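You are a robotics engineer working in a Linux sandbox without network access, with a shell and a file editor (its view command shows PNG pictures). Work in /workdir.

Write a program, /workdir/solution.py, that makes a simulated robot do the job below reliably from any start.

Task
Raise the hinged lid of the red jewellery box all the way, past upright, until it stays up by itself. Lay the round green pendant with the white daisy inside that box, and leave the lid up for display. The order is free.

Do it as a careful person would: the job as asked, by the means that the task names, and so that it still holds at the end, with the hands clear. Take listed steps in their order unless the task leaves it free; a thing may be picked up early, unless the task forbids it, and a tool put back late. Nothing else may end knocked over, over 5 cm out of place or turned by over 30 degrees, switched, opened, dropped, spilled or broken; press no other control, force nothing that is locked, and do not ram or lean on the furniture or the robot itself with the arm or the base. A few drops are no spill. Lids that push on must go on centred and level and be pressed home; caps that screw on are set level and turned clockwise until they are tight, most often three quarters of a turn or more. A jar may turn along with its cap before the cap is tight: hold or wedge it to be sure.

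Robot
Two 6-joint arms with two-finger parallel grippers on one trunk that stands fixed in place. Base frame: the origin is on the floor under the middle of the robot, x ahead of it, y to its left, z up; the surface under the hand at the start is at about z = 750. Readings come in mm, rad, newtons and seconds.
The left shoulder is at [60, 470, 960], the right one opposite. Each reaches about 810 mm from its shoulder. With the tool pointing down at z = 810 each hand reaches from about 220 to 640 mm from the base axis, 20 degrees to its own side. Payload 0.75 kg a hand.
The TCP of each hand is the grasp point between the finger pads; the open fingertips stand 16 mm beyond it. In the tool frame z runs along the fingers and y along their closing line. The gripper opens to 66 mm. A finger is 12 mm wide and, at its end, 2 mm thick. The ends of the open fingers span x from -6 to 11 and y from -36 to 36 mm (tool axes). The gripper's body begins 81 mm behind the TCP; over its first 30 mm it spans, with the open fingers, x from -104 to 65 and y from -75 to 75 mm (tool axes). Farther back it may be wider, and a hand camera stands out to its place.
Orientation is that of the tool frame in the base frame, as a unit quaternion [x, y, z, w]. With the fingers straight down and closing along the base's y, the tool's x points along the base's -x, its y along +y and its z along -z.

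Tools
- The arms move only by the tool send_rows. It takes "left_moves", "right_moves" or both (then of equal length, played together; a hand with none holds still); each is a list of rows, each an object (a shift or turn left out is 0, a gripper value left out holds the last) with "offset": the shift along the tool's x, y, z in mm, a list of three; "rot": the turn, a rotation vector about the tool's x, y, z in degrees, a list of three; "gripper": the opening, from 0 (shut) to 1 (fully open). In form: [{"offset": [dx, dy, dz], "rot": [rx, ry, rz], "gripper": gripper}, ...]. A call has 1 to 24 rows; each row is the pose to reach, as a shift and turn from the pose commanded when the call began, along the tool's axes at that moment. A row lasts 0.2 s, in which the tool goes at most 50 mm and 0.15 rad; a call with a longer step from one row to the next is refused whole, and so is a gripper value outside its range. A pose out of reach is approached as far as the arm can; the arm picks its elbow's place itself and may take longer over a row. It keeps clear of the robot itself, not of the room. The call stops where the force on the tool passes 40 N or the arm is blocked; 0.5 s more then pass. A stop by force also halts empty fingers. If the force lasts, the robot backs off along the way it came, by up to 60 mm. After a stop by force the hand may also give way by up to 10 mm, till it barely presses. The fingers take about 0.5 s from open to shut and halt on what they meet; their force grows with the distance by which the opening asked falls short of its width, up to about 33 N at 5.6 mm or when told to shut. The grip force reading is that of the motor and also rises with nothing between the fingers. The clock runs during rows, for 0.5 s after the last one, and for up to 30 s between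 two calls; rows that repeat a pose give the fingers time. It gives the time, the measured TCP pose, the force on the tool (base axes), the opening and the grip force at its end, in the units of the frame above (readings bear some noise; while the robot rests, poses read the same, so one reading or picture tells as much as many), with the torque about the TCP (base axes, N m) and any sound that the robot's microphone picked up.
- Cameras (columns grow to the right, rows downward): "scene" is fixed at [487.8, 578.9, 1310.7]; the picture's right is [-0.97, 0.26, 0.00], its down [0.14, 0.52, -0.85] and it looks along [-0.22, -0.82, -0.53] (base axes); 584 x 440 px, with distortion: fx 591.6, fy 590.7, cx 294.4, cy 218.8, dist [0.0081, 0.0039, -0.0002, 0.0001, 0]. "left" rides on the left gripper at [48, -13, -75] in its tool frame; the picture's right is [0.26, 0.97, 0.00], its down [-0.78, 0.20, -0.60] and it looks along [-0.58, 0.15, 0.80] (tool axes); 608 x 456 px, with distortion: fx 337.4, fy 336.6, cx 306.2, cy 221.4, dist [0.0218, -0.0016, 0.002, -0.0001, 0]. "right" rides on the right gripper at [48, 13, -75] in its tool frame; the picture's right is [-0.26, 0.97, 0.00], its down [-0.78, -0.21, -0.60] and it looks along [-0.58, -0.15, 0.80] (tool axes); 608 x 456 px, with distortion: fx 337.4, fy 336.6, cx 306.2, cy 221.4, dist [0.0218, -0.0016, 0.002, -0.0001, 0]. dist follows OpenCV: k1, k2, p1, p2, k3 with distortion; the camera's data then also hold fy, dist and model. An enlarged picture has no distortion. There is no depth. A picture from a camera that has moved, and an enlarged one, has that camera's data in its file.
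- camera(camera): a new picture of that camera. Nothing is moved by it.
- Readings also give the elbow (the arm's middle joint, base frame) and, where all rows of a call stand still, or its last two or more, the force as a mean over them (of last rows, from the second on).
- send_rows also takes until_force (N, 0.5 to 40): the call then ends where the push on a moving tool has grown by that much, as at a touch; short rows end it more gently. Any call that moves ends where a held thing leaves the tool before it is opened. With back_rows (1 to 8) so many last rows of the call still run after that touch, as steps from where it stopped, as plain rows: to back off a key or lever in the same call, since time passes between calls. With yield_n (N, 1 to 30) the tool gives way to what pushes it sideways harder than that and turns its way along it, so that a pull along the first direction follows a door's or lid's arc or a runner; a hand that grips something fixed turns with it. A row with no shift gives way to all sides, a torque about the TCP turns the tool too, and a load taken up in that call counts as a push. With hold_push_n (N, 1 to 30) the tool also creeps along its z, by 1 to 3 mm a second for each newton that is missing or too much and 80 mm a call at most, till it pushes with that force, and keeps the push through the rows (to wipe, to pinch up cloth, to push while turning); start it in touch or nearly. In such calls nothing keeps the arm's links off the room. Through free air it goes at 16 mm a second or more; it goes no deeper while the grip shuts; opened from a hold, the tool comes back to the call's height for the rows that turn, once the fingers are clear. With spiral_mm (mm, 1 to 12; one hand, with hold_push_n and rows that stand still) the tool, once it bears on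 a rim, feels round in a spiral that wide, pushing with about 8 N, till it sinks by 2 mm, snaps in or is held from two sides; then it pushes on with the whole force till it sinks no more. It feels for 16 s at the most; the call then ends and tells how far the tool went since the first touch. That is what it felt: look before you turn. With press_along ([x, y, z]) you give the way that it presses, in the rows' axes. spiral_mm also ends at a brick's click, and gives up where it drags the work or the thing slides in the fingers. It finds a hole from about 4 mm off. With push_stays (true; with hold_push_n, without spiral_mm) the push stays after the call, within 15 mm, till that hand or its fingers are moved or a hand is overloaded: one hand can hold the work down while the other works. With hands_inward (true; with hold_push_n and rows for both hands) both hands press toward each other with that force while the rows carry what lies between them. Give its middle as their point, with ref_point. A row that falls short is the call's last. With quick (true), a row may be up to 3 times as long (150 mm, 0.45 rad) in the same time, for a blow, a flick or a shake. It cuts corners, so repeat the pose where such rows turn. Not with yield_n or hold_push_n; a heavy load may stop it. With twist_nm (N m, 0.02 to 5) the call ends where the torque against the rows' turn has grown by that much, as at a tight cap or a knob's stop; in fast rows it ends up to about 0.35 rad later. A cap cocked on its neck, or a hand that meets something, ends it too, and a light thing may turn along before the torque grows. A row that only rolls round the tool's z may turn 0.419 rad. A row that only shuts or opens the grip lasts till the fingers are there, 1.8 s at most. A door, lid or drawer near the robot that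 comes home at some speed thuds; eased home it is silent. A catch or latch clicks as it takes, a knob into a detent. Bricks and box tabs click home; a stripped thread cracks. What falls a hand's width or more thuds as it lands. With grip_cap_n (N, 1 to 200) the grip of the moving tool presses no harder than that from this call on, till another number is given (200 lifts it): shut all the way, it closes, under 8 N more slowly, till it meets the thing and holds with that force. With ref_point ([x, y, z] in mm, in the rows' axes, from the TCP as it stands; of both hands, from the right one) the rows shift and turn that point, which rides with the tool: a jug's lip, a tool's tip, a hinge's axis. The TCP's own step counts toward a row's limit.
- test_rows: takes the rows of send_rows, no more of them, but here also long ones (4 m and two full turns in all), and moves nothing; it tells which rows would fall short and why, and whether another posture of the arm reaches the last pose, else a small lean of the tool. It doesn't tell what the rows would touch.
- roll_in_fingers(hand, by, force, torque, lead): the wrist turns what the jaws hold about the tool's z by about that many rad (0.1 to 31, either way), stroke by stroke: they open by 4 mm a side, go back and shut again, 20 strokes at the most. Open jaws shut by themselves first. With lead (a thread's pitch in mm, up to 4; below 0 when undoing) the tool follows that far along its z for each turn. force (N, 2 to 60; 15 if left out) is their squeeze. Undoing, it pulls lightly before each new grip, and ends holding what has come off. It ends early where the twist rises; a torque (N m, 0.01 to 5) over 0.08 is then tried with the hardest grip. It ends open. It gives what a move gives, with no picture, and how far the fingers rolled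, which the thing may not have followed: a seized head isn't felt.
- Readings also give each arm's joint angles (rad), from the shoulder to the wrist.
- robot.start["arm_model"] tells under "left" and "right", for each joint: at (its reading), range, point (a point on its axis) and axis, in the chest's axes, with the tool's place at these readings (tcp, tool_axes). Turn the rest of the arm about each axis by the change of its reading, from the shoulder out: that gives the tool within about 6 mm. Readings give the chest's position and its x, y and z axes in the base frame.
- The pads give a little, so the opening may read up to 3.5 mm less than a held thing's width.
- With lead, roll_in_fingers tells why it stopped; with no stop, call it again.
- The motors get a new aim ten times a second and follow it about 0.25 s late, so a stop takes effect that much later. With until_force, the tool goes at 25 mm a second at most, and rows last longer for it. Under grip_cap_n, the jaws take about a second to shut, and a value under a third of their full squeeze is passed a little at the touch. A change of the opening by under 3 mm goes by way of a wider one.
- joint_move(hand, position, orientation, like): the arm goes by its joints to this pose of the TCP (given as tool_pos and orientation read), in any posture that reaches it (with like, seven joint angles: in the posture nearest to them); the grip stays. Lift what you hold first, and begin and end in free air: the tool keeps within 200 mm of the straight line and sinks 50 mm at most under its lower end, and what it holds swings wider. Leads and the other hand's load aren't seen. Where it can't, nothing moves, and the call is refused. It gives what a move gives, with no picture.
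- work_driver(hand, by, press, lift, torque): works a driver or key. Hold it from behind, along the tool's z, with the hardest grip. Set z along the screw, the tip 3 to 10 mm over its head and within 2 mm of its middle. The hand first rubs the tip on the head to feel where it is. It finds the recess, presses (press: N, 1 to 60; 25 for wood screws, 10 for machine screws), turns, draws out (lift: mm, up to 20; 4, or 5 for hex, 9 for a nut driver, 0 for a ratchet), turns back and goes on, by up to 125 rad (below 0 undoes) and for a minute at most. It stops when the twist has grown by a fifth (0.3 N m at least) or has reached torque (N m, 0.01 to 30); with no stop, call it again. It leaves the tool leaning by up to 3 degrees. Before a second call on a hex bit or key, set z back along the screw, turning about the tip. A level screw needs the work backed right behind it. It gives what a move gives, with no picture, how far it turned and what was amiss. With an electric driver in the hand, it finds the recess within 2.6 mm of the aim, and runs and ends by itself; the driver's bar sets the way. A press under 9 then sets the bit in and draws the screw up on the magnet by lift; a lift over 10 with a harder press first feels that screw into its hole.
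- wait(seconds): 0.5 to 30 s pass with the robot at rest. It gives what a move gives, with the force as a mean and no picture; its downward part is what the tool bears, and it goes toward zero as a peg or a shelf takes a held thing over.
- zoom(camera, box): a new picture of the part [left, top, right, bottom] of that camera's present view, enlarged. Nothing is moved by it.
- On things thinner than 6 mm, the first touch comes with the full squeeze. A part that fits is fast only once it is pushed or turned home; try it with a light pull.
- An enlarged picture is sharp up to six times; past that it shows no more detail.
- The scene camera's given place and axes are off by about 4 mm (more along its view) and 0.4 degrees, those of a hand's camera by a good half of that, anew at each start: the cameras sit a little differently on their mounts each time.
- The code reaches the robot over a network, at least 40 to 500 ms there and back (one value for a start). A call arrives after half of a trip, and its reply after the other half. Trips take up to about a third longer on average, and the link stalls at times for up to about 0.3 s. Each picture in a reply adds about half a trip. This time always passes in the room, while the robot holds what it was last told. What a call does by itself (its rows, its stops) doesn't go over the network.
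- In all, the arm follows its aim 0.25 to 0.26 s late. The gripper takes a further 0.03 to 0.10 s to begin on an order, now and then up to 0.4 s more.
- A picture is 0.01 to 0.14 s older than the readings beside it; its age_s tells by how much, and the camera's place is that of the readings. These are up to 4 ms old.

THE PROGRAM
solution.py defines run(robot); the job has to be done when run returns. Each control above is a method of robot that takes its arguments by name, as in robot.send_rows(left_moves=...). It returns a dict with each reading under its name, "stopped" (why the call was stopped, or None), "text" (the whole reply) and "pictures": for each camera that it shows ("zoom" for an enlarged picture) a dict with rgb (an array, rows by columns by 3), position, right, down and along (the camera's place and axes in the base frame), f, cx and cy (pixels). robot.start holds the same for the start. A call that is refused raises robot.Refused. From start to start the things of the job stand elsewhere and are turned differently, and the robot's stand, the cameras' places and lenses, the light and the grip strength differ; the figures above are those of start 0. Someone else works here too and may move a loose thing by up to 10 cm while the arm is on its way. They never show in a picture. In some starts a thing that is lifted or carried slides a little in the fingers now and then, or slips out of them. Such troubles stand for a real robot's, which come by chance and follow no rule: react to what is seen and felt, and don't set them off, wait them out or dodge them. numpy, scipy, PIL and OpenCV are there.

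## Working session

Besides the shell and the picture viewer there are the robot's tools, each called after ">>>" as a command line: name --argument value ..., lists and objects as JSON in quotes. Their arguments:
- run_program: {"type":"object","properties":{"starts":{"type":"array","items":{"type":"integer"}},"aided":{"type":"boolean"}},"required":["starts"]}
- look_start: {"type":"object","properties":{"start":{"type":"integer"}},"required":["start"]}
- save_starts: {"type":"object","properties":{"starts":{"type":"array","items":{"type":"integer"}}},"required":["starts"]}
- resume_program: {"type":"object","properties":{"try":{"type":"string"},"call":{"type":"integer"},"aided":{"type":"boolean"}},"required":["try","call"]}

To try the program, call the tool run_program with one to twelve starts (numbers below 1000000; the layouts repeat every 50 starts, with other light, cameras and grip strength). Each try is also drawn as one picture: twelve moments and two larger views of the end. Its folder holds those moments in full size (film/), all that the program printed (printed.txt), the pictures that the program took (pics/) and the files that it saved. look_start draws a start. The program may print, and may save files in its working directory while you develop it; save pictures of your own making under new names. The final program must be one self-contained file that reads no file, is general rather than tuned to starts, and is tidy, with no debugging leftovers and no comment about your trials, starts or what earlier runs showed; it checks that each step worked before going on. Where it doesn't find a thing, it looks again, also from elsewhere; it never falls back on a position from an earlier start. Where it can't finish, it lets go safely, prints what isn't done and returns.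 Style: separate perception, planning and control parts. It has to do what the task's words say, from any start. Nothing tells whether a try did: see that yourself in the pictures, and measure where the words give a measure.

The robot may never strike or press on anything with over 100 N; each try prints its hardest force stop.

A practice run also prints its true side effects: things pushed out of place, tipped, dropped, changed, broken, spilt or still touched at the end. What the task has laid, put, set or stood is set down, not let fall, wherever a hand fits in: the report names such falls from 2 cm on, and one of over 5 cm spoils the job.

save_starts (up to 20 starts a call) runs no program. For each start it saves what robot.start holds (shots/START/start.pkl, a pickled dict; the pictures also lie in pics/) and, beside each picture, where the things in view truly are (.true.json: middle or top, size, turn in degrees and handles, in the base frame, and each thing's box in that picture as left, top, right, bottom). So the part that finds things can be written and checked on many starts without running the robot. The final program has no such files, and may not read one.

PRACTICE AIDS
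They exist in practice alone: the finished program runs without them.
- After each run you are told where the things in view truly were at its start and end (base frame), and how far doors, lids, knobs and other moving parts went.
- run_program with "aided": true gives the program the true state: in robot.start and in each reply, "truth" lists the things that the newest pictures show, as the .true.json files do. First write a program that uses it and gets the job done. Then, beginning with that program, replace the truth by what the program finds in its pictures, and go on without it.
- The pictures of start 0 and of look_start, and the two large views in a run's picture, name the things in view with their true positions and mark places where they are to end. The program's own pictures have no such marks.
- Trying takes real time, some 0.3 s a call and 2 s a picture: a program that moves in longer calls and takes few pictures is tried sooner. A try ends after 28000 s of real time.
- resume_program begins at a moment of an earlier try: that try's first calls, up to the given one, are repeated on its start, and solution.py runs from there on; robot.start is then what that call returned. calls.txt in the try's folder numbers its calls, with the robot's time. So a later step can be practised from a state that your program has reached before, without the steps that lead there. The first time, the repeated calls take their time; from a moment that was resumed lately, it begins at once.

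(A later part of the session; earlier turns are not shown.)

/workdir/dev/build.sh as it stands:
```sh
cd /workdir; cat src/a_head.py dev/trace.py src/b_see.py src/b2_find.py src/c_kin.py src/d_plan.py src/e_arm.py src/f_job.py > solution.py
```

>>> run_program --starts '[4,9,30,115,132]'

```text
start 4: the program ran to its end; ended at 176 s after 91 calls; force stops 0; side effects: none; picture: runs/022_start4/film.png
truly, at the start (base frame, mm): red jewellery box lid middle [389.0, 70.0, 788.0], turned to -0.0 degrees (shut 0.0, open 105.0); daisy pendant middle [350.0, -75.0, 751.0], turned -89.0 degrees; red jewellery box inside top [390.0, 70.0, 755.0], turned -90.0 degrees; flat paint brush middle [405.0, 285.0, 754.0], turned -98.0 degrees; resin brush middle [438.0, 285.0, 753.0], turned -94.0 degrees; red jewellery box middle [390.0, 70.0, 767.0], turned -90.0 degrees; half-painted pendant middle [450.0, -51.0, 751.0], turned -90.0 degrees; mixing dish middle [540.0, 250.0, 763.0], turned -60.0 degrees; green paint jar middle [518.0, -120.0, 768.0], turned -98.0 degrees; fine paint brush middle [486.0, -170.0, 753.0], turned 117.0 degrees; green paint jar lid middle [502.0, -147.0, 755.0], turned -90.0 degrees; orange paint jar lid middle [664.0, 153.0, 785.0], turned -124.0 degrees; yellow pendant middle [480.0, 510.0, 805.0], turned -90.0 degrees; yellow paint jar lid middle [655.0, 78.0, 785.0], turned -68.0 degrees; square pendant blank middle [600.0, 360.0, 752.0], turned -84.0 degrees; banding wheel middle [480.0, 510.0, 798.0], turned to -0.0 degrees (shut 0.0, open 360.0)
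truly, at the end (base frame, mm): red jewellery box lid middle [464.0, 71.0, 833.0], turned to 105.0 degrees (shut 0.0, open 105.0); daisy pendant middle [407.0, 59.0, 756.0], turned -69.0 degrees; red jewellery box inside top [396.0, 70.0, 755.0], turned -90.0 degrees; wooden liner brush middle [415.0, -395.0, 753.0], turned 103.0 degrees; flat paint brush middle [405.0, 285.0, 754.0], turned -98.0 degrees; resin brush middle [438.0, 285.0, 753.0], turned -94.0 degrees; sponge middle [430.0, -550.0, 766.0]; cotton bud middle [485.0, -410.0, 752.0], turned 70.0 degrees; blue paint jar lid middle [525.0, -325.0, 785.0], turned -80.0 degrees; cotton bud middle [508.0, -435.0, 752.0], turned 81.0 degrees; blue paint jar middle [525.0, -325.0, 768.0], turned -80.0 degrees; necklace middle [522.0, -512.0, 752.0], turned -90.0 degrees; mixing dish middle [540.0, 250.0, 763.0], turned -60.0 degrees; water glass middle [600.0, -415.0, 787.0], turned -90.0 degrees; fine paint brush middle [486.0, -170.0, 753.0], turned 117.0 degrees; green paint jar lid middle [502.0, -147.0, 755.0], turned -90.0 degrees
truly, parts that move: red jewellery box lid turns from 0 (shut) to 105 (open) degrees: -0 at the start, -0 to 105 on the way, 105 at the end; banding wheel turns from 0 (shut) to 360 (open) degrees: -0 at the start, -0 to -0 on the way, -0 at the end
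dropped at -9.0
Setback: dev drop 1
Done: the lid is up and the pendant lies in the box, face down.

start 9: the program ran to its end; ended at 234 s after 174 calls; force stops 0; side effects: none; picture: runs/022_start9/film.png
truly, at the start (base frame, mm): red jewellery box lid middle [439.0, 120.0, 788.0], turned to -0.0 degrees (shut 0.0, open 105.0); daisy pendant middle [295.0, -70.0, 751.0], turned -49.0 degrees; red jewellery box inside top [440.0, 120.0, 755.0], turned -90.0 degrees; flat paint brush middle [455.0, 335.0, 754.0], turned -98.0 degrees; resin brush middle [488.0, 335.0, 753.0], turned -94.0 degrees; red jewellery box middle [440.0, 120.0, 767.0], turned -90.0 degrees; mixing dish middle [590.0, 300.0, 763.0], turned -60.0 degrees; half-painted pendant middle [500.0, -1.0, 751.0], turned -90.0 degrees; yellow pendant middle [530.0, 560.0, 805.0], turned -90.0 degrees; banding wheel middle [530.0, 560.0, 798.0], turned to -0.0 degrees (shut 0.0, open 360.0); fine paint brush middle [536.0, -120.0, 753.0], turned 117.0 degrees; green paint jar middle [568.0, -70.0, 768.0], turned -98.0 degrees; green paint jar lid middle [552.0, -97.0, 755.0], turned -90.0 degrees; banding wheel base middle [530.0, 560.0, 768.0], turned -90.0 degrees; square pendant blank middle [650.0, 410.0, 752.0], turned -84.0 degrees; pencil middle [430.0, 620.0, 754.0], turned -86.0 degrees
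truly, at the end (base frame, mm): red jewellery box lid middle [513.0, 118.0, 833.0], turned to 105.0 degrees (shut 0.0, open 105.0); daisy pendant middle [457.0, 110.0, 756.0], turned -134.0 degrees; red jewellery box inside top [445.0, 118.0, 755.0], turned -90.0 degrees; flat paint brush middle [455.0, 335.0, 754.0], turned -98.0 degrees; wooden liner brush middle [465.0, -345.0, 753.0], turned 103.0 degrees; sponge middle [480.0, -500.0, 766.0]; resin brush middle [488.0, 335.0, 753.0], turned -94.0 degrees; cotton bud middle [535.0, -360.0, 752.0], turned 70.0 degrees; cotton bud middle [558.0, -385.0, 752.0], turned 81.0 degrees; blue paint jar lid middle [575.0, -275.0, 785.0], turned -80.0 degrees; necklace middle [572.0, -462.0, 752.0], turned -90.0 degrees; blue paint jar middle [575.0, -275.0, 768.0], turned -80.0 degrees; red jewellery box middle [445.0, 118.0, 767.0], turned -90.0 degrees; mixing dish middle [590.0, 300.0, 763.0], turned -60.0 degrees; water glass middle [650.0, -365.0, 787.0], turned -90.0 degrees; fine paint brush middle [536.0, -120.0, 753.0], turned 117.0 degrees
truly, parts that move: red jewellery box lid turns from 0 (shut) to 105 (open) degrees: -0 at the start, -0 to 105 on the way, 105 at the end; banding wheel turns from 0 (shut) to 360 (open) degrees: -0 at the start, -0 to -0 on the way, -0 at the end
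Setback: the pendant has moved
Setback: stopped in row 9 (left hand): the held thing left the tool; the commanded pose is now the measured one
Setback: stopped in row 13 (left hand): the held thing left the tool; the commanded pose is now the measured one
Setback: stopped in row 9 (left hand): the held thing left the tool; the commanded pose is now the measured one
dropped at -11.0
Setback: dev drop 1
Setback: stopped in row 6 (left hand): the held thing left the tool; the commanded pose is now the measured one
Done: the lid is up and the pendant lies in the box, face down.

start 30: the program ran to its end; ended at 261 s after 135 calls; force stops 0; side effects: none; picture: runs/022_start30/film.png
truly, at the start (base frame, mm): red jewellery box lid middle [439.0, 70.0, 788.0], turned to -0.0 degrees (shut 0.0, open 105.0); daisy pendant middle [326.0, -44.0, 751.0], turned -92.0 degrees; red jewellery box inside top [440.0, 70.0, 755.0], turned -90.0 degrees; half-painted pendant middle [500.0, -51.0, 751.0], turned -90.0 degrees; red jewellery box middle [440.0, 70.0, 767.0], turned -90.0 degrees; green paint jar middle [568.0, -120.0, 768.0], turned -98.0 degrees; fine paint brush middle [536.0, -170.0, 753.0], turned 117.0 degrees; green paint jar lid middle [552.0, -147.0, 755.0], turned -90.0 degrees; flat paint brush middle [455.0, 285.0, 754.0], turned -98.0 degrees; resin brush middle [488.0, 285.0, 753.0], turned -94.0 degrees; mixing dish middle [590.0, 250.0, 763.0], turned -60.0 degrees; blue paint jar lid middle [575.0, -325.0, 785.0], turned -80.0 degrees; blue paint jar middle [575.0, -325.0, 768.0], turned -80.0 degrees; red and white earring middle [647.0, -224.0, 751.0], turned 122.0 degrees; wooden liner brush middle [465.0, -395.0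, 753.0], turned 103.0 degrees; white paint jar lid middle [722.0, 5.0, 785.0], turned -98.0 degrees
truly, at the end (base frame, mm): red jewellery box lid middle [515.0, 70.0, 833.0], turned to 105.0 degrees (shut 0.0, open 105.0); daisy pendant middle [458.0, 63.0, 756.0], turned -11.0 degrees; red jewellery box inside top [447.0, 69.0, 755.0], turned -89.0 degrees; wooden liner brush middle [465.0, -395.0, 753.0], turned 103.0 degrees; flat paint brush middle [455.0, 285.0, 754.0], turned -98.0 degrees; resin brush middle [488.0, 285.0, 753.0], turned -94.0 degrees; sponge middle [480.0, -550.0, 766.0]; cotton bud middle [535.0, -410.0, 752.0], turned 70.0 degrees; cotton bud middle [558.0, -435.0, 752.0], turned 81.0 degrees; blue paint jar lid middle [575.0, -325.0, 785.0], turned -80.0 degrees; blue paint jar middle [575.0, -325.0, 768.0], turned -80.0 degrees; necklace middle [572.0, -512.0, 752.0], turned -90.0 degrees; mixing dish middle [590.0, 250.0, 763.0], turned -60.0 degrees; fine paint brush middle [536.0, -170.0, 753.0], turned 117.0 degrees; water glass middle [650.0, -415.0, 787.0], turned -90.0 degrees; red jewellery box middle [447.0, 69.0, 767.0], turned -89.0 degrees
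truly, parts that move: red jewellery box lid turns from 0 (shut) to 105 (open) degrees: -0 at the start, -0 to 105 on the way, 105 at the end; banding wheel turns from 0 (shut) to 360 (open) degrees: -0 at the start, -0 to -0 on the way, -0 at the end
Setback: stopped in row 11 (left hand): the held thing left the tool; the commanded pose is now the measured one
Setback: stopped in row 4 (left hand): the held thing left the tool; the commanded pose is now the measured one
Setback: stopped in row 6 (left hand): the held thing left the tool; the commanded pose is now the measured one
Done: the lid is up and the pendant lies in the box, face up.

start 115: the program ran to its end; ended at 180 s after 110 calls; force stops 0; side effects: none; picture: runs/022_start115/film.png
truly, at the start (base frame, mm): red jewellery box lid middle [389.0, 120.0, 788.0], turned to -0.0 degrees (shut 0.0, open 105.0); daisy pendant middle [216.0, -24.0, 751.0], turned 159.0 degrees; red jewellery box inside top [390.0, 120.0, 755.0], turned -90.0 degrees; half-painted pendant middle [450.0, -1.0, 751.0], turned -90.0 degrees; red jewellery box middle [390.0, 120.0, 767.0], turned -90.0 degrees; green paint jar middle [518.0, -70.0, 768.0], turned -98.0 degrees; flat paint brush middle [405.0, 335.0, 754.0], turned -98.0 degrees; resin brush middle [438.0, 335.0, 753.0], turned -94.0 degrees; fine paint brush middle [486.0, -120.0, 753.0], turned 117.0 degrees; green paint jar lid middle [502.0, -97.0, 755.0], turned -90.0 degrees; mixing dish middle [540.0, 300.0, 763.0], turned -60.0 degrees; blue paint jar lid middle [525.0, -275.0, 785.0], turned -80.0 degrees; red and white earring middle [597.0, -174.0, 751.0], turned 122.0 degrees; blue paint jar middle [525.0, -275.0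, 768.0], turned -80.0 degrees; orange paint jar lid middle [664.0, 203.0, 785.0], turned -124.0 degrees; square pendant blank middle [600.0, 410.0, 752.0], turned -84.0 degrees
truly, at the end (base frame, mm): red jewellery box lid middle [463.0, 121.0, 833.0], turned to 105.0 degrees (shut 0.0, open 105.0); daisy pendant middle [404.0, 119.0, 756.0], turned -66.0 degrees; red jewellery box inside top [395.0, 121.0, 755.0], turned -90.0 degrees; flat paint brush middle [405.0, 335.0, 754.0], turned -98.0 degrees; wooden liner brush middle [415.0, -345.0, 753.0], turned 103.0 degrees; sponge middle [430.0, -500.0, 766.0]; resin brush middle [438.0, 335.0, 753.0], turned -94.0 degrees; cotton bud middle [485.0, -360.0, 752.0], turned 70.0 degrees; cotton bud middle [508.0, -385.0, 752.0], turned 81.0 degrees; blue paint jar lid middle [525.0, -275.0, 785.0], turned -80.0 degrees; necklace middle [522.0, -462.0, 752.0], turned -90.0 degrees; blue paint jar middle [525.0, -275.0, 768.0], turned -80.0 degrees; mixing dish middle [540.0, 300.0, 763.0], turned -60.0 degrees; red jewellery box middle [395.0, 121.0, 767.0], turned -90.0 degrees; water glass middle [600.0, -365.0, 787.0], turned -90.0 degrees; fine paint brush middle [486.0, -120.0, 753.0], turned 117.0 degrees
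truly, parts that move: red jewellery box lid turns from 0 (shut) to 105 (open) degrees: -0 at the start, -0 to 105 on the way, 105 at the end; banding wheel turns from 0 (shut) to 360 (open) degrees: -0 at the start, -0 to -0 on the way, -0 at the end
dropped at -14.5
Setback: dev drop 1
Done: the lid is up and the pendant lies in the box, face up.

start 132: the program ran to its end; ended at 298 s after 135 calls; force stops 0; side effects: none; picture: runs/022_start132/film.png
truly, at the start (base frame, mm): red jewellery box lid middle [389.0, 20.0, 788.0], turned to -0.0 degrees (shut 0.0, open 105.0); daisy pendant middle [213.0, -195.0, 751.0], turned 138.0 degrees; red jewellery box inside top [390.0, 20.0, 755.0], turned -90.0 degrees; red jewellery box middle [390.0, 20.0, 767.0], turned -90.0 degrees; flat paint brush middle [405.0, 235.0, 754.0], turned -98.0 degrees; resin brush middle [438.0, 235.0, 753.0], turned -94.0 degrees; fine paint brush middle [486.0, -220.0, 753.0], turned 117.0 degrees; green paint jar middle [518.0, -170.0, 768.0], turned -98.0 degrees; green paint jar lid middle [502.0, -197.0, 755.0], turned -90.0 degrees; half-painted pendant middle [450.0, -101.0, 751.0], turned -90.0 degrees; mixing dish middle [540.0, 200.0, 763.0], turned -60.0 degrees; blue paint jar lid middle [525.0, -375.0, 785.0], turned -80.0 degrees; blue paint jar middle [525.0, -375.0, 768.0], turned -80.0 degrees; wooden liner brush middle [415.0, -445.0, 753.0], turned 103.0 degrees; red and white earring middle [597.0, -274.0, 751.0], turned 122.0 degrees; cotton bud middle [485.0, -460.0, 752.0], turned 70.0 degrees
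truly, at the end (base frame, mm): red jewellery box lid middle [462.0, 20.0, 833.0], turned to 105.0 degrees (shut 0.0, open 105.0); daisy pendant middle [400.0, 11.0, 756.0], turned -12.0 degrees; red jewellery box inside top [394.0, 20.0, 755.0], turned -90.0 degrees; banding wheel middle [480.0, 460.0, 798.0], turned to -0.0 degrees (shut 0.0, open 360.0); pencil middle [380.0, 520.0, 754.0], turned -86.0 degrees; wooden liner brush middle [415.0, -445.0, 753.0], turned 103.0 degrees; banding wheel base middle [480.0, 460.0, 768.0], turned -90.0 degrees; flat paint brush middle [405.0, 235.0, 754.0], turned -98.0 degrees; blue paint jar lid middle [525.0, -375.0, 785.0], turned -80.0 degrees; cotton bud middle [485.0, -460.0, 752.0], turned 70.0 degrees; resin brush middle [438.0, 235.0, 753.0], turned -94.0 degrees; blue paint jar middle [525.0, -375.0, 768.0], turned -80.0 degrees; sponge middle [430.0, -600.0, 766.0]; cotton bud middle [508.0, -485.0, 752.0], turned 81.0 degrees; fine paint brush middle [486.0, -220.0, 753.0], turned 117.0 degrees; necklace middle [522.0, -562.0, 752.0], turned -90.0 degrees
truly, parts that move: red jewellery box lid turns from 0 (shut) to 105 (open) degrees: -0 at the start, -0 to 105 on the way, 105 at the end; banding wheel turns from 0 (shut) to 360 (open) degrees: -0 at the start, -0 to -0 on the way, -0 at the end
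Setback: stopped in row 24 (right hand): the held thing left the tool; the commanded pose is now the measured one
dropped at 14.1
Setback: dev drop 1
Done: the lid is up and the pendant lies in the box, face up.
```

```bash
cd /workdir && for s in 30 115 132; do echo; echo == $s; grep -E "^(STOP|plan|disc|confirm)" runs/022_start$s/trace.txt | awk '/^disc/{k=sprintf("%d,%d,%d",substr($5,2),$6,$7); if((substr($5,2)-p)^2>16)printf "(%s) ",k;p=substr($5,2);next}/^plan/{printf "P[%s %d %d %d %s] ",substr($2,1,1),$3,$4,$5,$NF;next}{print substr($0,1,32)}'; done
```

```text
== 30
P[r 61 25 50 True] (-119,-112,3) P[r 60 0 54 False] P[l -59 20 36 True] (-123,-114,2) P[l -58 20 34 True] STOP [336.7 58.5 795.6] 3.30 [-5
P[l -78 20 16 True] (-112,-68,3) P[l -78 20 17 True] STOP [385.4 64.7 794.1] 19.10 [-
P[l -79 20 20 True] (-57,-12,25) P[l 0 0 1 False] STOP [320.6 64.6 785.3] 19.50 [-
P[l 20 20 16 True] (-85,-3,3) P[l -19 20 17 True] (9,-3,10) confirm [9.1 -3.7 5.0] 105.72

== 115
(-177,-140,5) P[l -88 20 20 True] (-156,-139,3) P[l -149 20 21 True] P[l -79 20 18 True] (-57,-7,23) P[l 0 0 1 False] P[l -79 20 13 True] (-106,-1,3) P[l -49 20 12 True] (7,0,9) confirm [7.4 -0.7 5.0] 105.44

== 132
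(-182,-215,6) P[r 89 20 17 True] P[r 89 20 19 True] P[r 89 20 23 True] P[r 89 20 24 True] (-167,-222,2) P[r 89 20 29 True] P[r 159 20 22 True] STOP [295.3 18.1 794.8] 24.30 [1
P[l -30 20 16 True] (-98,3,3) P[l -40 20 16 True] (-34,-3,26) confirm [-36.8 -3.6 24.4] 105.42
P[l 0 10 0 True] P[l 0 10 1 True] (4,-6,10) confirm [4.5 -6.2 5.0] 105.32
```

```bash
cd /workdir && sh dev/build.sh
```

```text
(no output)
```

>>> run_program --starts '[152,157,161,164,171,172,177,178,179,181,183,184]'

```text
start 152: the program ran to its end; ended at 101 s after 53 calls; force stops 0; side effects: none; picture: runs/023_start152/film.png
truly, at the start (base frame, mm): red jewellery box lid middle [389.0, 70.0, 788.0], turned to -0.0 degrees (shut 0.0, open 105.0); daisy pendant middle [323.0, -216.0, 751.0], turned -77.0 degrees; red jewellery box inside top [390.0, 70.0, 755.0], turned -90.0 degrees; red jewellery box middle [390.0, 70.0, 767.0], turned -90.0 degrees; half-painted pendant middle [450.0, -51.0, 751.0], turned -90.0 degrees; fine paint brush middle [486.0, -170.0, 753.0], turned 117.0 degrees; green paint jar middle [518.0, -120.0, 768.0], turned -98.0 degrees; green paint jar lid middle [502.0, -147.0, 755.0], turned -90.0 degrees; flat paint brush middle [405.0, 285.0, 754.0], turned -98.0 degrees; resin brush middle [438.0, 285.0, 753.0], turned -94.0 degrees; blue paint jar lid middle [525.0, -325.0, 785.0], turned -80.0 degrees; mixing dish middle [540.0, 250.0, 763.0], turned -60.0 degrees
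truly, at the end (base frame, mm): red jewellery box lid middle [461.0, 66.0, 833.0], turned to 105.0 degrees (shut 0.0, open 105.0); daisy pendant middle [402.0, 79.0, 756.0], turned -47.0 degrees; red jewellery box inside top [393.0, 67.0, 755.0], turned -91.0 degrees; wooden liner brush middle [415.0, -395.0, 753.0], turned 103.0 degrees; flat paint brush middle [405.0, 285.0, 754.0], turned -98.0 degrees; resin brush middle [438.0, 285.0, 753.0], turned -94.0 degrees; sponge middle [430.0, -550.0, 766.0]; cotton bud middle [485.0, -410.0, 752.0], turned 70.0 degrees; blue paint jar lid middle [525.0, -325.0, 785.0], turned -80.0 degrees; cotton bud middle [508.0, -435.0, 752.0], turned 81.0 degrees; blue paint jar middle [525.0, -325.0, 768.0], turned -80.0 degrees; necklace middle [522.0, -512.0, 752.0], turned -90.0 degrees; mixing dish middle [540.0, 250.0, 763.0], turned -60.0 degrees; water glass middle [600.0, -415.0, 787.0], turned -90.0 degrees; fine paint brush middle [486.0, -170.0, 753.0], turned 117.0 degrees; green paint jar lid middle [502.0, -147.0, 755.0], turned -90.0 degrees
truly, parts that move: red jewellery box lid turns from 0 (shut) to 105 (open) degrees: -0 at the start, -0 to 105 on the way, 105 at the end; banding wheel turns from 0 (shut) to 360 (open) degrees: -0 at the start, -0 to -0 on the way, -0 at the end
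Done: the lid is up and the pendant lies in the box, face up.

start 157: the program ran to its end; ended at 82 s after 48 calls; force stops 0; side effects: none; picture: runs/023_start157/film.png
truly, at the start (base frame, mm): red jewellery box lid middle [439.0, 20.0, 788.0], turned to -0.0 degrees (shut 0.0, open 105.0); daisy pendant middle [407.0, -170.0, 751.0], turned 77.0 degrees; red jewellery box inside top [440.0, 20.0, 755.0], turned -90.0 degrees; half-painted pendant middle [500.0, -101.0, 751.0], turned -90.0 degrees; flat paint brush middle [455.0, 235.0, 754.0], turned -98.0 degrees; red jewellery box middle [440.0, 20.0, 767.0], turned -90.0 degrees; resin brush middle [488.0, 235.0, 753.0], turned -94.0 degrees; fine paint brush middle [536.0, -220.0, 753.0], turned 117.0 degrees; green paint jar middle [568.0, -170.0, 768.0], turned -98.0 degrees; green paint jar lid middle [552.0, -197.0, 755.0], turned -90.0 degrees; mixing dish middle [590.0, 200.0, 763.0], turned -60.0 degrees; blue paint jar lid middle [575.0, -375.0, 785.0], turned -80.0 degrees; wooden liner brush middle [465.0, -445.0, 753.0], turned 103.0 degrees; yellow pendant middle [530.0, 460.0, 805.0], turned -90.0 degrees; red and white earring middle [647.0, -274.0, 751.0], turned 122.0 degrees; banding wheel middle [530.0, 460.0, 798.0], turned to -0.0 degrees (shut 0.0, open 360.0)
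truly, at the end (base frame, mm): red jewellery box lid middle [513.0, 18.0, 833.0], turned to 105.0 degrees (shut 0.0, open 105.0); daisy pendant middle [455.0, 26.0, 756.0], turned 77.0 degrees; red jewellery box inside top [445.0, 18.0, 755.0], turned -91.0 degrees; wooden liner brush middle [465.0, -445.0, 753.0], turned 103.0 degrees; pencil middle [430.0, 520.0, 754.0], turned -86.0 degrees; yellow pendant middle [530.0, 460.0, 805.0], turned -90.0 degrees; banding wheel middle [530.0, 460.0, 798.0], turned to -0.0 degrees (shut 0.0, open 360.0); flat paint brush middle [455.0, 235.0, 754.0], turned -98.0 degrees; banding wheel base middle [530.0, 460.0, 768.0], turned -90.0 degrees; cotton bud middle [535.0, -460.0, 752.0], turned 70.0 degrees; resin brush middle [488.0, 235.0, 753.0], turned -94.0 degrees; blue paint jar lid middle [575.0, -375.0, 785.0], turned -80.0 degrees; sponge middle [480.0, -600.0, 766.0]; blue paint jar middle [575.0, -375.0, 768.0], turned -80.0 degrees; cotton bud middle [558.0, -485.0, 752.0], turned 81.0 degrees; fine paint brush middle [536.0, -220.0, 753.0], turned 117.0 degrees
truly, parts that move: red jewellery box lid turns from 0 (shut) to 105 (open) degrees: -0 at the start, -0 to 105 on the way, 105 at the end; banding wheel turns from 0 (shut) to 360 (open) degrees: -0 at the start, -0 to -0 on the way, -0 at the end
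Done: the lid is up and the pendant lies in the box, face up.

start 161: the program ran to its end; ended at 111 s after 72 calls; force stops 0; side effects: none; picture: runs/023_start161/film.png
truly, at the start (base frame, mm): red jewellery box lid middle [389.0, 70.0, 788.0], turned to -0.0 degrees (shut 0.0, open 105.0); daisy pendant middle [388.0, -133.0, 751.0], turned 123.0 degrees; red jewellery box inside top [390.0, 70.0, 755.0], turned -90.0 degrees; red jewellery box middle [390.0, 70.0, 767.0], turned -90.0 degrees; flat paint brush middle [405.0, 285.0, 754.0], turned -98.0 degrees; half-painted pendant middle [450.0, -51.0, 751.0], turned -90.0 degrees; resin brush middle [438.0, 285.0, 753.0], turned -94.0 degrees; fine paint brush middle [486.0, -170.0, 753.0], turned 117.0 degrees; green paint jar middle [518.0, -120.0, 768.0], turned -98.0 degrees; green paint jar lid middle [502.0, -147.0, 755.0], turned -90.0 degrees; mixing dish middle [540.0, 250.0, 763.0], turned -60.0 degrees; blue paint jar lid middle [525.0, -325.0, 785.0], turned -80.0 degrees; blue paint jar middle [525.0, -325.0, 768.0], turned -80.0 degrees; red and white earring middle [597.0, -224.0, 751.0], turned 122.0 degrees; wooden liner brush middle [415.0, -395.0, 753.0], turned 103.0 degrees; yellow paint jar lid middle [655.0, 78.0, 785.0], turned -68.0 degrees
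truly, at the end (base frame, mm): red jewellery box lid middle [468.0, 66.0, 833.0], turned to 105.0 degrees (shut 0.0, open 105.0); daisy pendant middle [380.0, 74.0, 756.0], turned 114.0 degrees; red jewellery box inside top [400.0, 66.0, 755.0], turned -91.0 degrees; wooden liner brush middle [415.0, -395.0, 753.0], turned 103.0 degrees; flat paint brush middle [405.0, 285.0, 754.0], turned -98.0 degrees; resin brush middle [438.0, 285.0, 753.0], turned -94.0 degrees; sponge middle [430.0, -550.0, 766.0]; cotton bud middle [485.0, -410.0, 752.0], turned 70.0 degrees; blue paint jar lid middle [525.0, -325.0, 785.0], turned -80.0 degrees; cotton bud middle [508.0, -435.0, 752.0], turned 81.0 degrees; blue paint jar middle [525.0, -325.0, 768.0], turned -80.0 degrees; necklace middle [522.0, -512.0, 752.0], turned -90.0 degrees; mixing dish middle [540.0, 250.0, 763.0], turned -60.0 degrees; water glass middle [600.0, -415.0, 787.0], turned -90.0 degrees; fine paint brush middle [486.0, -170.0, 753.0], turned 117.0 degrees; green paint jar lid middle [502.0, -147.0, 755.0], turned -90.0 degrees
truly, parts that move: red jewellery box lid turns from 0 (shut) to 105 (open) degrees: -0 at the start, -0 to 105 on the way, 105 at the end; banding wheel turns from 0 (shut) to 360 (open) degrees: -0 at the start, -0 to -0 on the way, -0 at the end
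Setback: the pendant is not where it was
Setback: stopped in row 5 (right hand): the held thing left the tool; the commanded pose is now the measured one
Setback: stopped in row 7 (right hand): the held thing left the tool; the commanded pose is now the measured one
Done: the lid is up and the pendant lies in the box, face up.

start 164: the program ran to its end; ended at 104 s after 59 calls; force stops 0; side effects: none; picture: runs/023_start164/film.png
truly, at the start (base frame, mm): red jewellery box lid middle [389.0, 70.0, 788.0], turned to -0.0 degrees (shut 0.0, open 105.0); daisy pendant middle [319.0, -147.0, 751.0], turned -132.0 degrees; red jewellery box inside top [390.0, 70.0, 755.0], turned -90.0 degrees; red jewellery box middle [390.0, 70.0, 767.0], turned -90.0 degrees; half-painted pendant middle [450.0, -51.0, 751.0], turned -90.0 degrees; green paint jar middle [518.0, -120.0, 768.0], turned -98.0 degrees; flat paint brush middle [405.0, 285.0, 754.0], turned -98.0 degrees; fine paint brush middle [486.0, -170.0, 753.0], turned 117.0 degrees; green paint jar lid middle [502.0, -147.0, 755.0], turned -90.0 degrees; resin brush middle [438.0, 285.0, 753.0], turned -94.0 degrees; mixing dish middle [540.0, 250.0, 763.0], turned -60.0 degrees; blue paint jar lid middle [525.0, -325.0, 785.0], turned -80.0 degrees
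truly, at the end (base frame, mm): red jewellery box lid middle [462.0, 68.0, 833.0], turned to 105.0 degrees (shut 0.0, open 105.0); daisy pendant middle [401.0, 72.0, 756.0], turned -180.0 degrees; red jewellery box inside top [393.0, 68.0, 755.0], turned -90.0 degrees; wooden liner brush middle [415.0, -395.0, 753.0], turned 103.0 degrees; flat paint brush middle [405.0, 285.0, 754.0], turned -98.0 degrees; sponge middle [430.0, -550.0, 766.0]; resin brush middle [438.0, 285.0, 753.0], turned -94.0 degrees; cotton bud middle [485.0, -410.0, 752.0], turned 70.0 degrees; blue paint jar lid middle [525.0, -325.0, 785.0], turned -80.0 degrees; cotton bud middle [508.0, -435.0, 752.0], turned 81.0 degrees; blue paint jar middle [525.0, -325.0, 768.0], turned -80.0 degrees; necklace middle [522.0, -512.0, 752.0], turned -90.0 degrees; water glass middle [600.0, -415.0, 787.0], turned -90.0 degrees; mixing dish middle [540.0, 250.0, 763.0], turned -60.0 degrees; fine paint brush middle [486.0, -170.0, 753.0], turned 117.0 degrees; green paint jar lid middle [502.0, -147.0, 755.0], turned -90.0 degrees
truly, parts that move: red jewellery box lid turns from 0 (shut) to 105 (open) degrees: -0 at the start, -0 to 105 on the way, 105 at the end; banding wheel turns from 0 (shut) to 360 (open) degrees: -0 at the start, -0 to -0 on the way, -0 at the end
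Setback: the pendant is not where it was
Done: the lid is up and the pendant lies in the box, face up.

start 171: the program ran to its end; ended at 98 s after 47 calls; force stops 0; side effects: none; picture: runs/023_start171/film.png
truly, at the start (base frame, mm): red jewellery box lid middle [389.0, 70.0, 788.0], turned to -0.0 degrees (shut 0.0, open 105.0); daisy pendant middle [266.0, -136.0, 751.0], turned 167.0 degrees; red jewellery box inside top [390.0, 70.0, 755.0], turned -90.0 degrees; red jewellery box middle [390.0, 70.0, 767.0], turned -90.0 degrees; half-painted pendant middle [450.0, -51.0, 751.0], turned -90.0 degrees; green paint jar middle [518.0, -120.0, 768.0], turned -98.0 degrees; fine paint brush middle [486.0, -170.0, 753.0], turned 117.0 degrees; green paint jar lid middle [502.0, -147.0, 755.0], turned -90.0 degrees; flat paint brush middle [405.0, 285.0, 754.0], turned -98.0 degrees; resin brush middle [438.0, 285.0, 753.0], turned -94.0 degrees
truly, at the end (base frame, mm): red jewellery box lid middle [462.0, 70.0, 833.0], turned to 105.0 degrees (shut 0.0, open 105.0); daisy pendant middle [402.0, 76.0, 756.0], turned 100.0 degrees; red jewellery box inside top [394.0, 70.0, 755.0], turned -90.0 degrees; wooden liner brush middle [415.0, -395.0, 753.0], turned 103.0 degrees; flat paint brush middle [405.0, 285.0, 754.0], turned -98.0 degrees; resin brush middle [438.0, 285.0, 753.0], turned -94.0 degrees; sponge middle [430.0, -550.0, 766.0]; cotton bud middle [485.0, -410.0, 752.0], turned 70.0 degrees; blue paint jar lid middle [525.0, -325.0, 785.0], turned -80.0 degrees; cotton bud middle [508.0, -435.0, 752.0], turned 81.0 degrees; blue paint jar middle [525.0, -325.0, 768.0], turned -80.0 degrees; necklace middle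 [522.0, -512.0, 752.0], turned -90.0 degrees; mixing dish middle [540.0, 250.0, 763.0], turned -60.0 degrees; water glass middle [600.0, -415.0, 787.0], turned -90.0 degrees; fine paint brush middle [486.0, -170.0, 753.0], turned 117.0 degrees; green paint jar lid middle [502.0, -147.0, 755.0], turned -90.0 degrees
truly, parts that move: red jewellery box lid turns from 0 (shut) to 105 (open) degrees: -0 at the start, -0 to 105 on the way, 105 at the end; banding wheel turns from 0 (shut) to 360 (open) degrees: -0 at the start, -0 to -0 on the way, -0 at the end
Done: the lid is up and the pendant lies in the box, face up.

start 172: the program ran to its end; ended at 102 s after 57 calls; force stops 0; side effects: none; picture: runs/023_start172/film.png
truly, at the start (base frame, mm): red jewellery box lid middle [389.0, 20.0, 788.0], turned to -0.0 degrees (shut 0.0, open 105.0); daisy pendant middle [253.0, -123.0, 751.0], turned 51.0 degrees; red jewellery box inside top [390.0, 20.0, 755.0], turned -90.0 degrees; red jewellery box middle [390.0, 20.0, 767.0], turned -90.0 degrees; flat paint brush middle [405.0, 235.0, 754.0], turned -98.0 degrees; resin brush middle [438.0, 235.0, 753.0], turned -94.0 degrees; mixing dish middle [540.0, 200.0, 763.0], turned -60.0 degrees; half-painted pendant middle [450.0, -101.0, 751.0], turned -90.0 degrees; orange paint jar lid middle [664.0, 103.0, 785.0], turned -124.0 degrees; yellow paint jar lid middle [655.0, 28.0, 785.0], turned -68.0 degrees; orange paint jar middle [664.0, 103.0, 768.0], turned -124.0 degrees; yellow paint jar middle [655.0, 28.0, 768.0], turned -68.0 degrees; square pendant blank middle [600.0, 310.0, 752.0], turned -84.0 degrees; green paint jar middle [518.0, -170.0, 768.0], turned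 -98.0 degrees; fine paint brush middle [486.0, -220.0, 753.0], turned 117.0 degrees; green paint jar lid middle [502.0, -197.0, 755.0], turned -90.0 degrees
truly, at the end (base frame, mm): red jewellery box lid middle [458.0, 17.0, 833.0], turned to 105.0 degrees (shut 0.0, open 105.0); daisy pendant middle [401.0, 28.0, 756.0], turned -46.0 degrees; red jewellery box inside top [390.0, 18.0, 755.0], turned -90.0 degrees; wooden liner brush middle [415.0, -445.0, 753.0], turned 103.0 degrees; flat paint brush middle [405.0, 235.0, 754.0], turned -98.0 degrees; blue paint jar lid middle [525.0, -375.0, 785.0], turned -80.0 degrees; cotton bud middle [485.0, -460.0, 752.0], turned 70.0 degrees; resin brush middle [438.0, 235.0, 753.0], turned -94.0 degrees; blue paint jar middle [525.0, -375.0, 768.0], turned -80.0 degrees; sponge middle [430.0, -600.0, 766.0]; cotton bud middle [508.0, -485.0, 752.0], turned 81.0 degrees; fine paint brush middle [486.0, -220.0, 753.0], turned 117.0 degrees; necklace middle [522.0, -562.0, 752.0], turned -90.0 degrees; green paint jar lid middle [502.0, -197.0, 755.0], turned -90.0 degrees; water glass middle [600.0, -465.0, 787.0], turned -90.0 degrees; mixing dish middle [540.0, 200.0, 763.0], turned -60.0 degrees
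truly, parts that move: red jewellery box lid turns from 0 (shut) to 105 (open) degrees: -0 at the start, -0 to 105 on the way, 105 at the end; banding wheel turns from 0 (shut) to 360 (open) degrees: -0 at the start, -0 to -0 on the way, -0 at the end
Done: the lid is up and the pendant lies in the box, face up.

start 177: the program ran to its end; ended at 214 s after 152 calls; force stops 0; side effects: box red lid was not taken as far as it goes; picture: runs/023_start177/film.png
truly, at the start (base frame, mm): red jewellery box lid middle [389.0, 120.0, 788.0], turned to -0.0 degrees (shut 0.0, open 105.0); daisy pendant middle [286.0, -151.0, 751.0], turned 172.0 degrees; red jewellery box inside top [390.0, 120.0, 755.0], turned -90.0 degrees; half-painted pendant middle [450.0, -1.0, 751.0], turned -90.0 degrees; fine paint brush middle [486.0, -120.0, 753.0], turned 117.0 degrees; green paint jar lid middle [502.0, -97.0, 755.0], turned -90.0 degrees; green paint jar middle [518.0, -70.0, 768.0], turned -98.0 degrees; red jewellery box middle [390.0, 120.0, 767.0], turned -90.0 degrees; blue paint jar lid middle [525.0, -275.0, 785.0], turned -80.0 degrees; blue paint jar middle [525.0, -275.0, 768.0], turned -80.0 degrees; wooden liner brush middle [415.0, -345.0, 753.0], turned 103.0 degrees; red and white earring middle [597.0, -174.0, 751.0], turned 122.0 degrees; flat paint brush middle [405.0, 335.0, 754.0], turned -98.0 degrees; cotton bud middle [485.0, -360.0, 752.0], turned 70.0 degrees; resin brush middle [438.0, 335.0, 753.0], turned -94.0 degrees; red and green earring middle [638.0, -226.0, 751.0], turned -70.0 degrees
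truly, at the end (base frame, mm): red jewellery box lid middle [389.0, 120.0, 788.0], turned to -0.0 degrees (shut 0.0, open 105.0); daisy pendant middle [286.0, -151.0, 751.0], turned 172.0 degrees; red jewellery box inside top [390.0, 120.0, 755.0], turned -90.0 degrees; flat paint brush middle [405.0, 335.0, 754.0], turned -98.0 degrees; wooden liner brush middle [415.0, -345.0, 753.0], turned 103.0 degrees; resin brush middle [438.0, 335.0, 753.0], turned -94.0 degrees; sponge middle [430.0, -500.0, 766.0]; cotton bud middle [485.0, -360.0, 752.0], turned 70.0 degrees; cotton bud middle [508.0, -385.0, 752.0], turned 81.0 degrees; blue paint jar lid middle [525.0, -275.0, 785.0], turned -80.0 degrees; necklace middle [522.0, -462.0, 752.0], turned -90.0 degrees; blue paint jar middle [525.0, -275.0, 768.0], turned -80.0 degrees; mixing dish middle [540.0, 300.0, 763.0], turned -60.0 degrees; red jewellery box middle [390.0, 120.0, 767.0], turned -90.0 degrees; water glass middle [600.0, -365.0, 787.0], turned -90.0 degrees; fine paint brush middle [486.0, -120.0, 753.0], turned 117.0 degrees
truly, parts that move: red jewellery box lid turns from 0 (shut) to 105 (open) degrees: -0 at the start, -0 to -0 on the way, -0 at the end
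Setback: the box is not where it was
Setback: the box is not where it was
Setback: the box is not where it was
Setback: the box is not where it was
Setback: the box is not where it was
Setback: the box is not where it was
Setback: the box is not where it was
Setback: the box is not where it was
Setback: the box is not where it was
Setback: the box is not where it was
Setback: the box is not where it was
Setback: the box is not where it was
Setback: the box is not where it was
Setback: the box is not where it was
Setback: the box is not where it was
Setback: the box is not where it was
Setback: the box is not where it was
Setback: the box is not where it was
Setback: the box is not where it was
Setback: the box is not where it was
Setback: the box is not where it was
Setback: the box is not where it was
Setback: the box is not where it was
Setback: the box is not where it was
Setback: the box is not where it was
Not done: the lid is not all the way up.
Not done: the pendant was not seen in the box.

start 178: the program ran to its end; ended at 101 s after 55 calls; force stops 0; side effects: none; picture: runs/023_start178/film.png
truly, at the start (base frame, mm): red jewellery box lid middle [389.0, 70.0, 788.0], turned to -0.0 degrees (shut 0.0, open 105.0); daisy pendant middle [317.0, -132.0, 751.0], turned -170.0 degrees; red jewellery box inside top [390.0, 70.0, 755.0], turned -90.0 degrees; flat paint brush middle [405.0, 285.0, 754.0], turned -98.0 degrees; resin brush middle [438.0, 285.0, 753.0], turned -94.0 degrees; red jewellery box middle [390.0, 70.0, 767.0], turned -90.0 degrees; half-painted pendant middle [450.0, -51.0, 751.0], turned -90.0 degrees; mixing dish middle [540.0, 250.0, 763.0], turned -60.0 degrees; green paint jar middle [518.0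, -120.0, 768.0], turned -98.0 degrees; fine paint brush middle [486.0, -170.0, 753.0], turned 117.0 degrees; green paint jar lid middle [502.0, -147.0, 755.0], turned -90.0 degrees; yellow pendant middle [480.0, 510.0, 805.0], turned -90.0 degrees; banding wheel middle [480.0, 510.0, 798.0], turned to -0.0 degrees (shut 0.0, open 360.0); blue paint jar lid middle [525.0, -325.0, 785.0], turned -80.0 degrees; square pendant blank middle [600.0, 360.0, 752.0], turned -84.0 degrees; orange paint jar lid middle [664.0, 153.0, 785.0], turned -124.0 degrees
truly, at the end (base frame, mm): red jewellery box lid middle [460.0, 69.0, 833.0], turned to 105.0 degrees (shut 0.0, open 105.0); daisy pendant middle [399.0, 75.0, 756.0], turned -180.0 degrees; red jewellery box inside top [392.0, 69.0, 755.0], turned -90.0 degrees; wooden liner brush middle [415.0, -395.0, 753.0], turned 103.0 degrees; flat paint brush middle [405.0, 285.0, 754.0], turned -98.0 degrees; resin brush middle [438.0, 285.0, 753.0], turned -94.0 degrees; sponge middle [430.0, -550.0, 766.0]; cotton bud middle [485.0, -410.0, 752.0], turned 70.0 degrees; blue paint jar lid middle [525.0, -325.0, 785.0], turned -80.0 degrees; cotton bud middle [508.0, -435.0, 752.0], turned 81.0 degrees; blue paint jar middle [525.0, -325.0, 768.0], turned -80.0 degrees; necklace middle [522.0, -512.0, 752.0], turned -90.0 degrees; mixing dish middle [540.0, 250.0, 763.0], turned -60.0 degrees; water glass middle [600.0, -415.0, 787.0], turned -90.0 degrees; fine paint brush middle [486.0, -170.0, 753.0], turned 117.0 degrees; green paint jar lid middle [502.0, -147.0, 755.0], turned -90.0 degrees
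truly, parts that move: red jewellery box lid turns from 0 (shut) to 105 (open) degrees: -0 at the start, -0 to 105 on the way, 105 at the end; banding wheel turns from 0 (shut) to 360 (open) degrees: -0 at the start, -0 to -0 on the way, -0 at the end
Done: the lid is up and the pendant lies in the box, face up.

start 179: the program ran to its end; ended at 117 s after 60 calls; force stops 0; side effects: none; picture: runs/023_start179/film.png
truly, at the start (base frame, mm): red jewellery box lid middle [439.0, 20.0, 788.0], turned to -0.0 degrees (shut 0.0, open 105.0); daisy pendant middle [255.0, -172.0, 751.0], turned 16.0 degrees; red jewellery box inside top [440.0, 20.0, 755.0], turned -90.0 degrees; half-painted pendant middle [500.0, -101.0, 751.0], turned -90.0 degrees; red jewellery box middle [440.0, 20.0, 767.0], turned -90.0 degrees; fine paint brush middle [536.0, -220.0, 753.0], turned 117.0 degrees; green paint jar middle [568.0, -170.0, 768.0], turned -98.0 degrees; green paint jar lid middle [552.0, -197.0, 755.0], turned -90.0 degrees; flat paint brush middle [455.0, 235.0, 754.0], turned -98.0 degrees; resin brush middle [488.0, 235.0, 753.0], turned -94.0 degrees; mixing dish middle [590.0, 200.0, 763.0], turned -60.0 degrees; wooden liner brush middle [465.0, -445.0, 753.0], turned 103.0 degrees; red and white earring middle [647.0, -274.0, 751.0], turned 122.0 degrees; yellow paint jar lid middle [705.0, 28.0, 785.0], turned -68.0 degrees; orange paint jar lid middle [714.0, 103.0, 785.0], turned -124.0 degrees
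truly, at the end (base frame, mm): red jewellery box lid middle [511.0, 15.0, 833.0], turned to 105.0 degrees (shut 0.0, open 105.0); daisy pendant middle [452.0, 23.0, 756.0], turned 5.0 degrees; red jewellery box inside top [443.0, 15.0, 755.0], turned -90.0 degrees; wooden liner brush middle [465.0, -445.0, 753.0], turned 103.0 degrees; flat paint brush middle [455.0, 235.0, 754.0], turned -98.0 degrees; cotton bud middle [535.0, -460.0, 752.0], turned 70.0 degrees; resin brush middle [488.0, 235.0, 753.0], turned -94.0 degrees; blue paint jar lid middle [575.0, -375.0, 785.0], turned -80.0 degrees; sponge middle [480.0, -600.0, 766.0]; blue paint jar middle [575.0, -375.0, 768.0], turned -80.0 degrees; cotton bud middle [558.0, -485.0, 752.0], turned 81.0 degrees; fine paint brush middle [536.0, -220.0, 753.0], turned 117.0 degrees; necklace middle [572.0, -562.0, 752.0], turned -90.0 degrees; green paint jar lid middle [552.0, -197.0, 755.0], turned -90.0 degrees; water glass middle [650.0, -465.0, 787.0], turned -90.0 degrees; green paint jar middle [568.0, -170.0, 768.0], turned -98.0 degrees
truly, parts that move: red jewellery box lid turns from 0 (shut) to 105 (open) degrees: -0 at the start, -0 to 105 on the way, 105 at the end; banding wheel turns from 0 (shut) to 360 (open) degrees: -0 at the start, -0 to -0 on the way, -0 at the end
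Setback: the pendant is not where it was
Done: the lid is up and the pendant lies in the box, face up.

start 181: the program ran to its end; ended at 207 s after 127 calls; force stops 0; side effects: daisy pendant was let fall 2 cm into its place; picture: runs/023_start181/film.png
truly, at the start (base frame, mm): red jewellery box lid middle [389.0, 70.0, 788.0], turned to -0.0 degrees (shut 0.0, open 105.0); daisy pendant middle [347.0, -40.0, 751.0], turned -158.0 degrees; red jewellery box inside top [390.0, 70.0, 755.0], turned -90.0 degrees; half-painted pendant middle [450.0, -51.0, 751.0], turned -90.0 degrees; red jewellery box middle [390.0, 70.0, 767.0], turned -90.0 degrees; flat paint brush middle [405.0, 285.0, 754.0], turned -98.0 degrees; green paint jar middle [518.0, -120.0, 768.0], turned -98.0 degrees; resin brush middle [438.0, 285.0, 753.0], turned -94.0 degrees; fine paint brush middle [486.0, -170.0, 753.0], turned 117.0 degrees; green paint jar lid middle [502.0, -147.0, 755.0], turned -90.0 degrees; mixing dish middle [540.0, 250.0, 763.0], turned -60.0 degrees; blue paint jar lid middle [525.0, -325.0, 785.0], turned -80.0 degrees; red and white earring middle [597.0, -224.0, 751.0], turned 122.0 degrees; blue paint jar middle [525.0, -325.0, 768.0], turned -80.0 degrees; orange paint jar lid middle [664.0, 153.0, 785.0], turned -124.0 degrees; yellow paint jar lid middle [655.0, 78.0, 785.0], turned -68.0 degrees
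truly, at the end (base frame, mm): red jewellery box lid middle [461.0, 68.0, 833.0], turned to 105.0 degrees (shut 0.0, open 105.0); daisy pendant middle [396.0, 70.0, 756.0], turned 165.0 degrees; red jewellery box inside top [393.0, 68.0, 755.0], turned -90.0 degrees; wooden liner brush middle [415.0, -395.0, 753.0], turned 103.0 degrees; flat paint brush middle [405.0, 285.0, 754.0], turned -98.0 degrees; resin brush middle [438.0, 285.0, 753.0], turned -94.0 degrees; sponge middle [430.0, -550.0, 766.0]; cotton bud middle [485.0, -410.0, 752.0], turned 70.0 degrees; blue paint jar lid middle [525.0, -325.0, 785.0], turned -80.0 degrees; cotton bud middle [508.0, -435.0, 752.0], turned 81.0 degrees; blue paint jar middle [525.0, -325.0, 768.0], turned -80.0 degrees; necklace middle [522.0, -512.0, 752.0], turned -90.0 degrees; mixing dish middle [540.0, 250.0, 763.0], turned -60.0 degrees; fine paint brush middle [486.0, -170.0, 753.0], turned 117.0 degrees; water glass middle [600.0, -415.0, 787.0], turned -90.0 degrees; green paint jar lid middle [502.0, -147.0, 755.0], turned -90.0 degrees
truly, parts that move: red jewellery box lid turns from 0 (shut) to 105 (open) degrees: -0 at the start, -0 to 105 on the way, 105 at the end; banding wheel turns from 0 (shut) to 360 (open) degrees: -0 at the start, -0 to -0 on the way, -0 at the end
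Setback: the pendant has moved
Setback: stopped in row 9 (right hand): the held thing left the tool; the commanded pose is now the measured one
Setback: stopped in row 9 (right hand): the held thing left the tool; the commanded pose is now the measured one
Setback: stopped in row 8 (right hand): the held thing left the tool; the commanded pose is now the measured one
Setback: stopped in row 9 (left hand): the held thing left the tool; the commanded pose is now the measured one
Done: the lid is up and the pendant lies in the box, face up.

start 183: the program ran to its end; ended at 106 s after 54 calls; force stops 0; side effects: none; picture: runs/023_start183/film.png
truly, at the start (base frame, mm): red jewellery box lid middle [439.0, 20.0, 788.0], turned to -0.0 degrees (shut 0.0, open 105.0); daisy pendant middle [324.0, -36.0, 751.0], turned 28.0 degrees; red jewellery box inside top [440.0, 20.0, 755.0], turned -90.0 degrees; red jewellery box middle [440.0, 20.0, 767.0], turned -90.0 degrees; half-painted pendant middle [500.0, -101.0, 751.0], turned -90.0 degrees; flat paint brush middle [455.0, 235.0, 754.0], turned -98.0 degrees; green paint jar middle [568.0, -170.0, 768.0], turned -98.0 degrees; fine paint brush middle [536.0, -220.0, 753.0], turned 117.0 degrees; green paint jar lid middle [552.0, -197.0, 755.0], turned -90.0 degrees; resin brush middle [488.0, 235.0, 753.0], turned -94.0 degrees; mixing dish middle [590.0, 200.0, 763.0], turned -60.0 degrees; blue paint jar middle [575.0, -375.0, 768.0], turned -80.0 degrees; red and white earring middle [647.0, -274.0, 751.0], turned 122.0 degrees; wooden liner brush middle [465.0, -445.0, 753.0], turned 103.0 degrees; yellow pendant middle [530.0, 460.0, 805.0], turned -90.0 degrees; white paint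 jar lid middle [722.0, -45.0, 785.0], turned -98.0 degrees
truly, at the end (base frame, mm): red jewellery box lid middle [513.0, 20.0, 833.0], turned to 105.0 degrees (shut 0.0, open 105.0); daisy pendant middle [451.0, 26.0, 756.0], turned 8.0 degrees; red jewellery box inside top [445.0, 19.0, 755.0], turned -89.0 degrees; wooden liner brush middle [465.0, -445.0, 753.0], turned 103.0 degrees; flat paint brush middle [455.0, 235.0, 754.0], turned -98.0 degrees; cotton bud middle [535.0, -460.0, 752.0], turned 70.0 degrees; blue paint jar lid middle [575.0, -375.0, 785.0], turned -80.0 degrees; sponge middle [480.0, -600.0, 766.0]; resin brush middle [488.0, 235.0, 753.0], turned -94.0 degrees; blue paint jar middle [575.0, -375.0, 768.0], turned -80.0 degrees; cotton bud middle [558.0, -485.0, 752.0], turned 81.0 degrees; fine paint brush middle [536.0, -220.0, 753.0], turned 117.0 degrees; necklace middle [572.0, -562.0, 752.0], turned -90.0 degrees; green paint jar lid middle [552.0, -197.0, 755.0], turned -90.0 degrees; green paint jar middle [568.0, -170.0, 768.0], turned -98.0 degrees; water glass middle [650.0, -465.0, 787.0], turned -90.0 degrees
truly, parts that move: red jewellery box lid turns from 0 (shut) to 105 (open) degrees: -0 at the start, -0 to 105 on the way, 105 at the end; banding wheel turns from 0 (shut) to 360 (open) degrees: -0 at the start, -0 to -0 on the way, -0 at the end
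Done: the lid is up and the pendant lies in the box, face up.

start 184: the program ran to its end; ended at 103 s after 58 calls; force stops 0; side effects: none; picture: runs/023_start184/film.png
truly, at the start (base frame, mm): red jewellery box lid middle [389.0, 70.0, 788.0], turned to -0.0 degrees (shut 0.0, open 105.0); daisy pendant middle [259.0, -30.0, 751.0], turned -116.0 degrees; red jewellery box inside top [390.0, 70.0, 755.0], turned -90.0 degrees; half-painted pendant middle [450.0, -51.0, 751.0], turned -90.0 degrees; fine paint brush middle [486.0, -170.0, 753.0], turned 117.0 degrees; green paint jar middle [518.0, -120.0, 768.0], turned -98.0 degrees; green paint jar lid middle [502.0, -147.0, 755.0], turned -90.0 degrees; red jewellery box middle [390.0, 70.0, 767.0], turned -90.0 degrees; flat paint brush middle [405.0, 285.0, 754.0], turned -98.0 degrees; resin brush middle [438.0, 285.0, 753.0], turned -94.0 degrees; mixing dish middle [540.0, 250.0, 763.0], turned -60.0 degrees; red and white earring middle [597.0, -224.0, 751.0], turned 122.0 degrees; wooden liner brush middle [415.0, -395.0, 753.0], turned 103.0 degrees; yellow pendant middle [480.0, 510.0, 805.0], turned -90.0 degrees; banding wheel middle [480.0, 510.0, 798.0], turned to -0.0 degrees (shut 0.0, open 360.0); white paint jar lid middle [672.0, 5.0, 785.0], turned -98.0 degrees
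truly, at the end (base frame, mm): red jewellery box lid middle [465.0, 66.0, 833.0], turned to 105.0 degrees (shut 0.0, open 105.0); daisy pendant middle [405.0, 72.0, 756.0], turned 174.0 degrees; red jewellery box inside top [397.0, 67.0, 755.0], turned -91.0 degrees; wooden liner brush middle [415.0, -395.0, 753.0], turned 103.0 degrees; flat paint brush middle [405.0, 285.0, 754.0], turned -98.0 degrees; resin brush middle [438.0, 285.0, 753.0], turned -94.0 degrees; sponge middle [430.0, -550.0, 766.0]; cotton bud middle [485.0, -410.0, 752.0], turned 70.0 degrees; blue paint jar lid middle [525.0, -325.0, 785.0], turned -80.0 degrees; cotton bud middle [508.0, -435.0, 752.0], turned 81.0 degrees; blue paint jar middle [525.0, -325.0, 768.0], turned -80.0 degrees; necklace middle [522.0, -512.0, 752.0], turned -90.0 degrees; mixing dish middle [540.0, 250.0, 763.0], turned -60.0 degrees; water glass middle [600.0, -415.0, 787.0], turned -90.0 degrees; fine paint brush middle [486.0, -170.0, 753.0], turned 117.0 degrees; green paint jar lid middle [502.0, -147.0, 755.0], turned -90.0 degrees
truly, parts that move: red jewellery box lid turns from 0 (shut) to 105 (open) degrees: -0 at the start, -0 to 105 on the way, 105 at the end; banding wheel turns from 0 (shut) to 360 (open) degrees: -0 at the start, -0 to -0 on the way, -0 at the end
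Done: the lid is up and the pendant lies in the box, face up.
```

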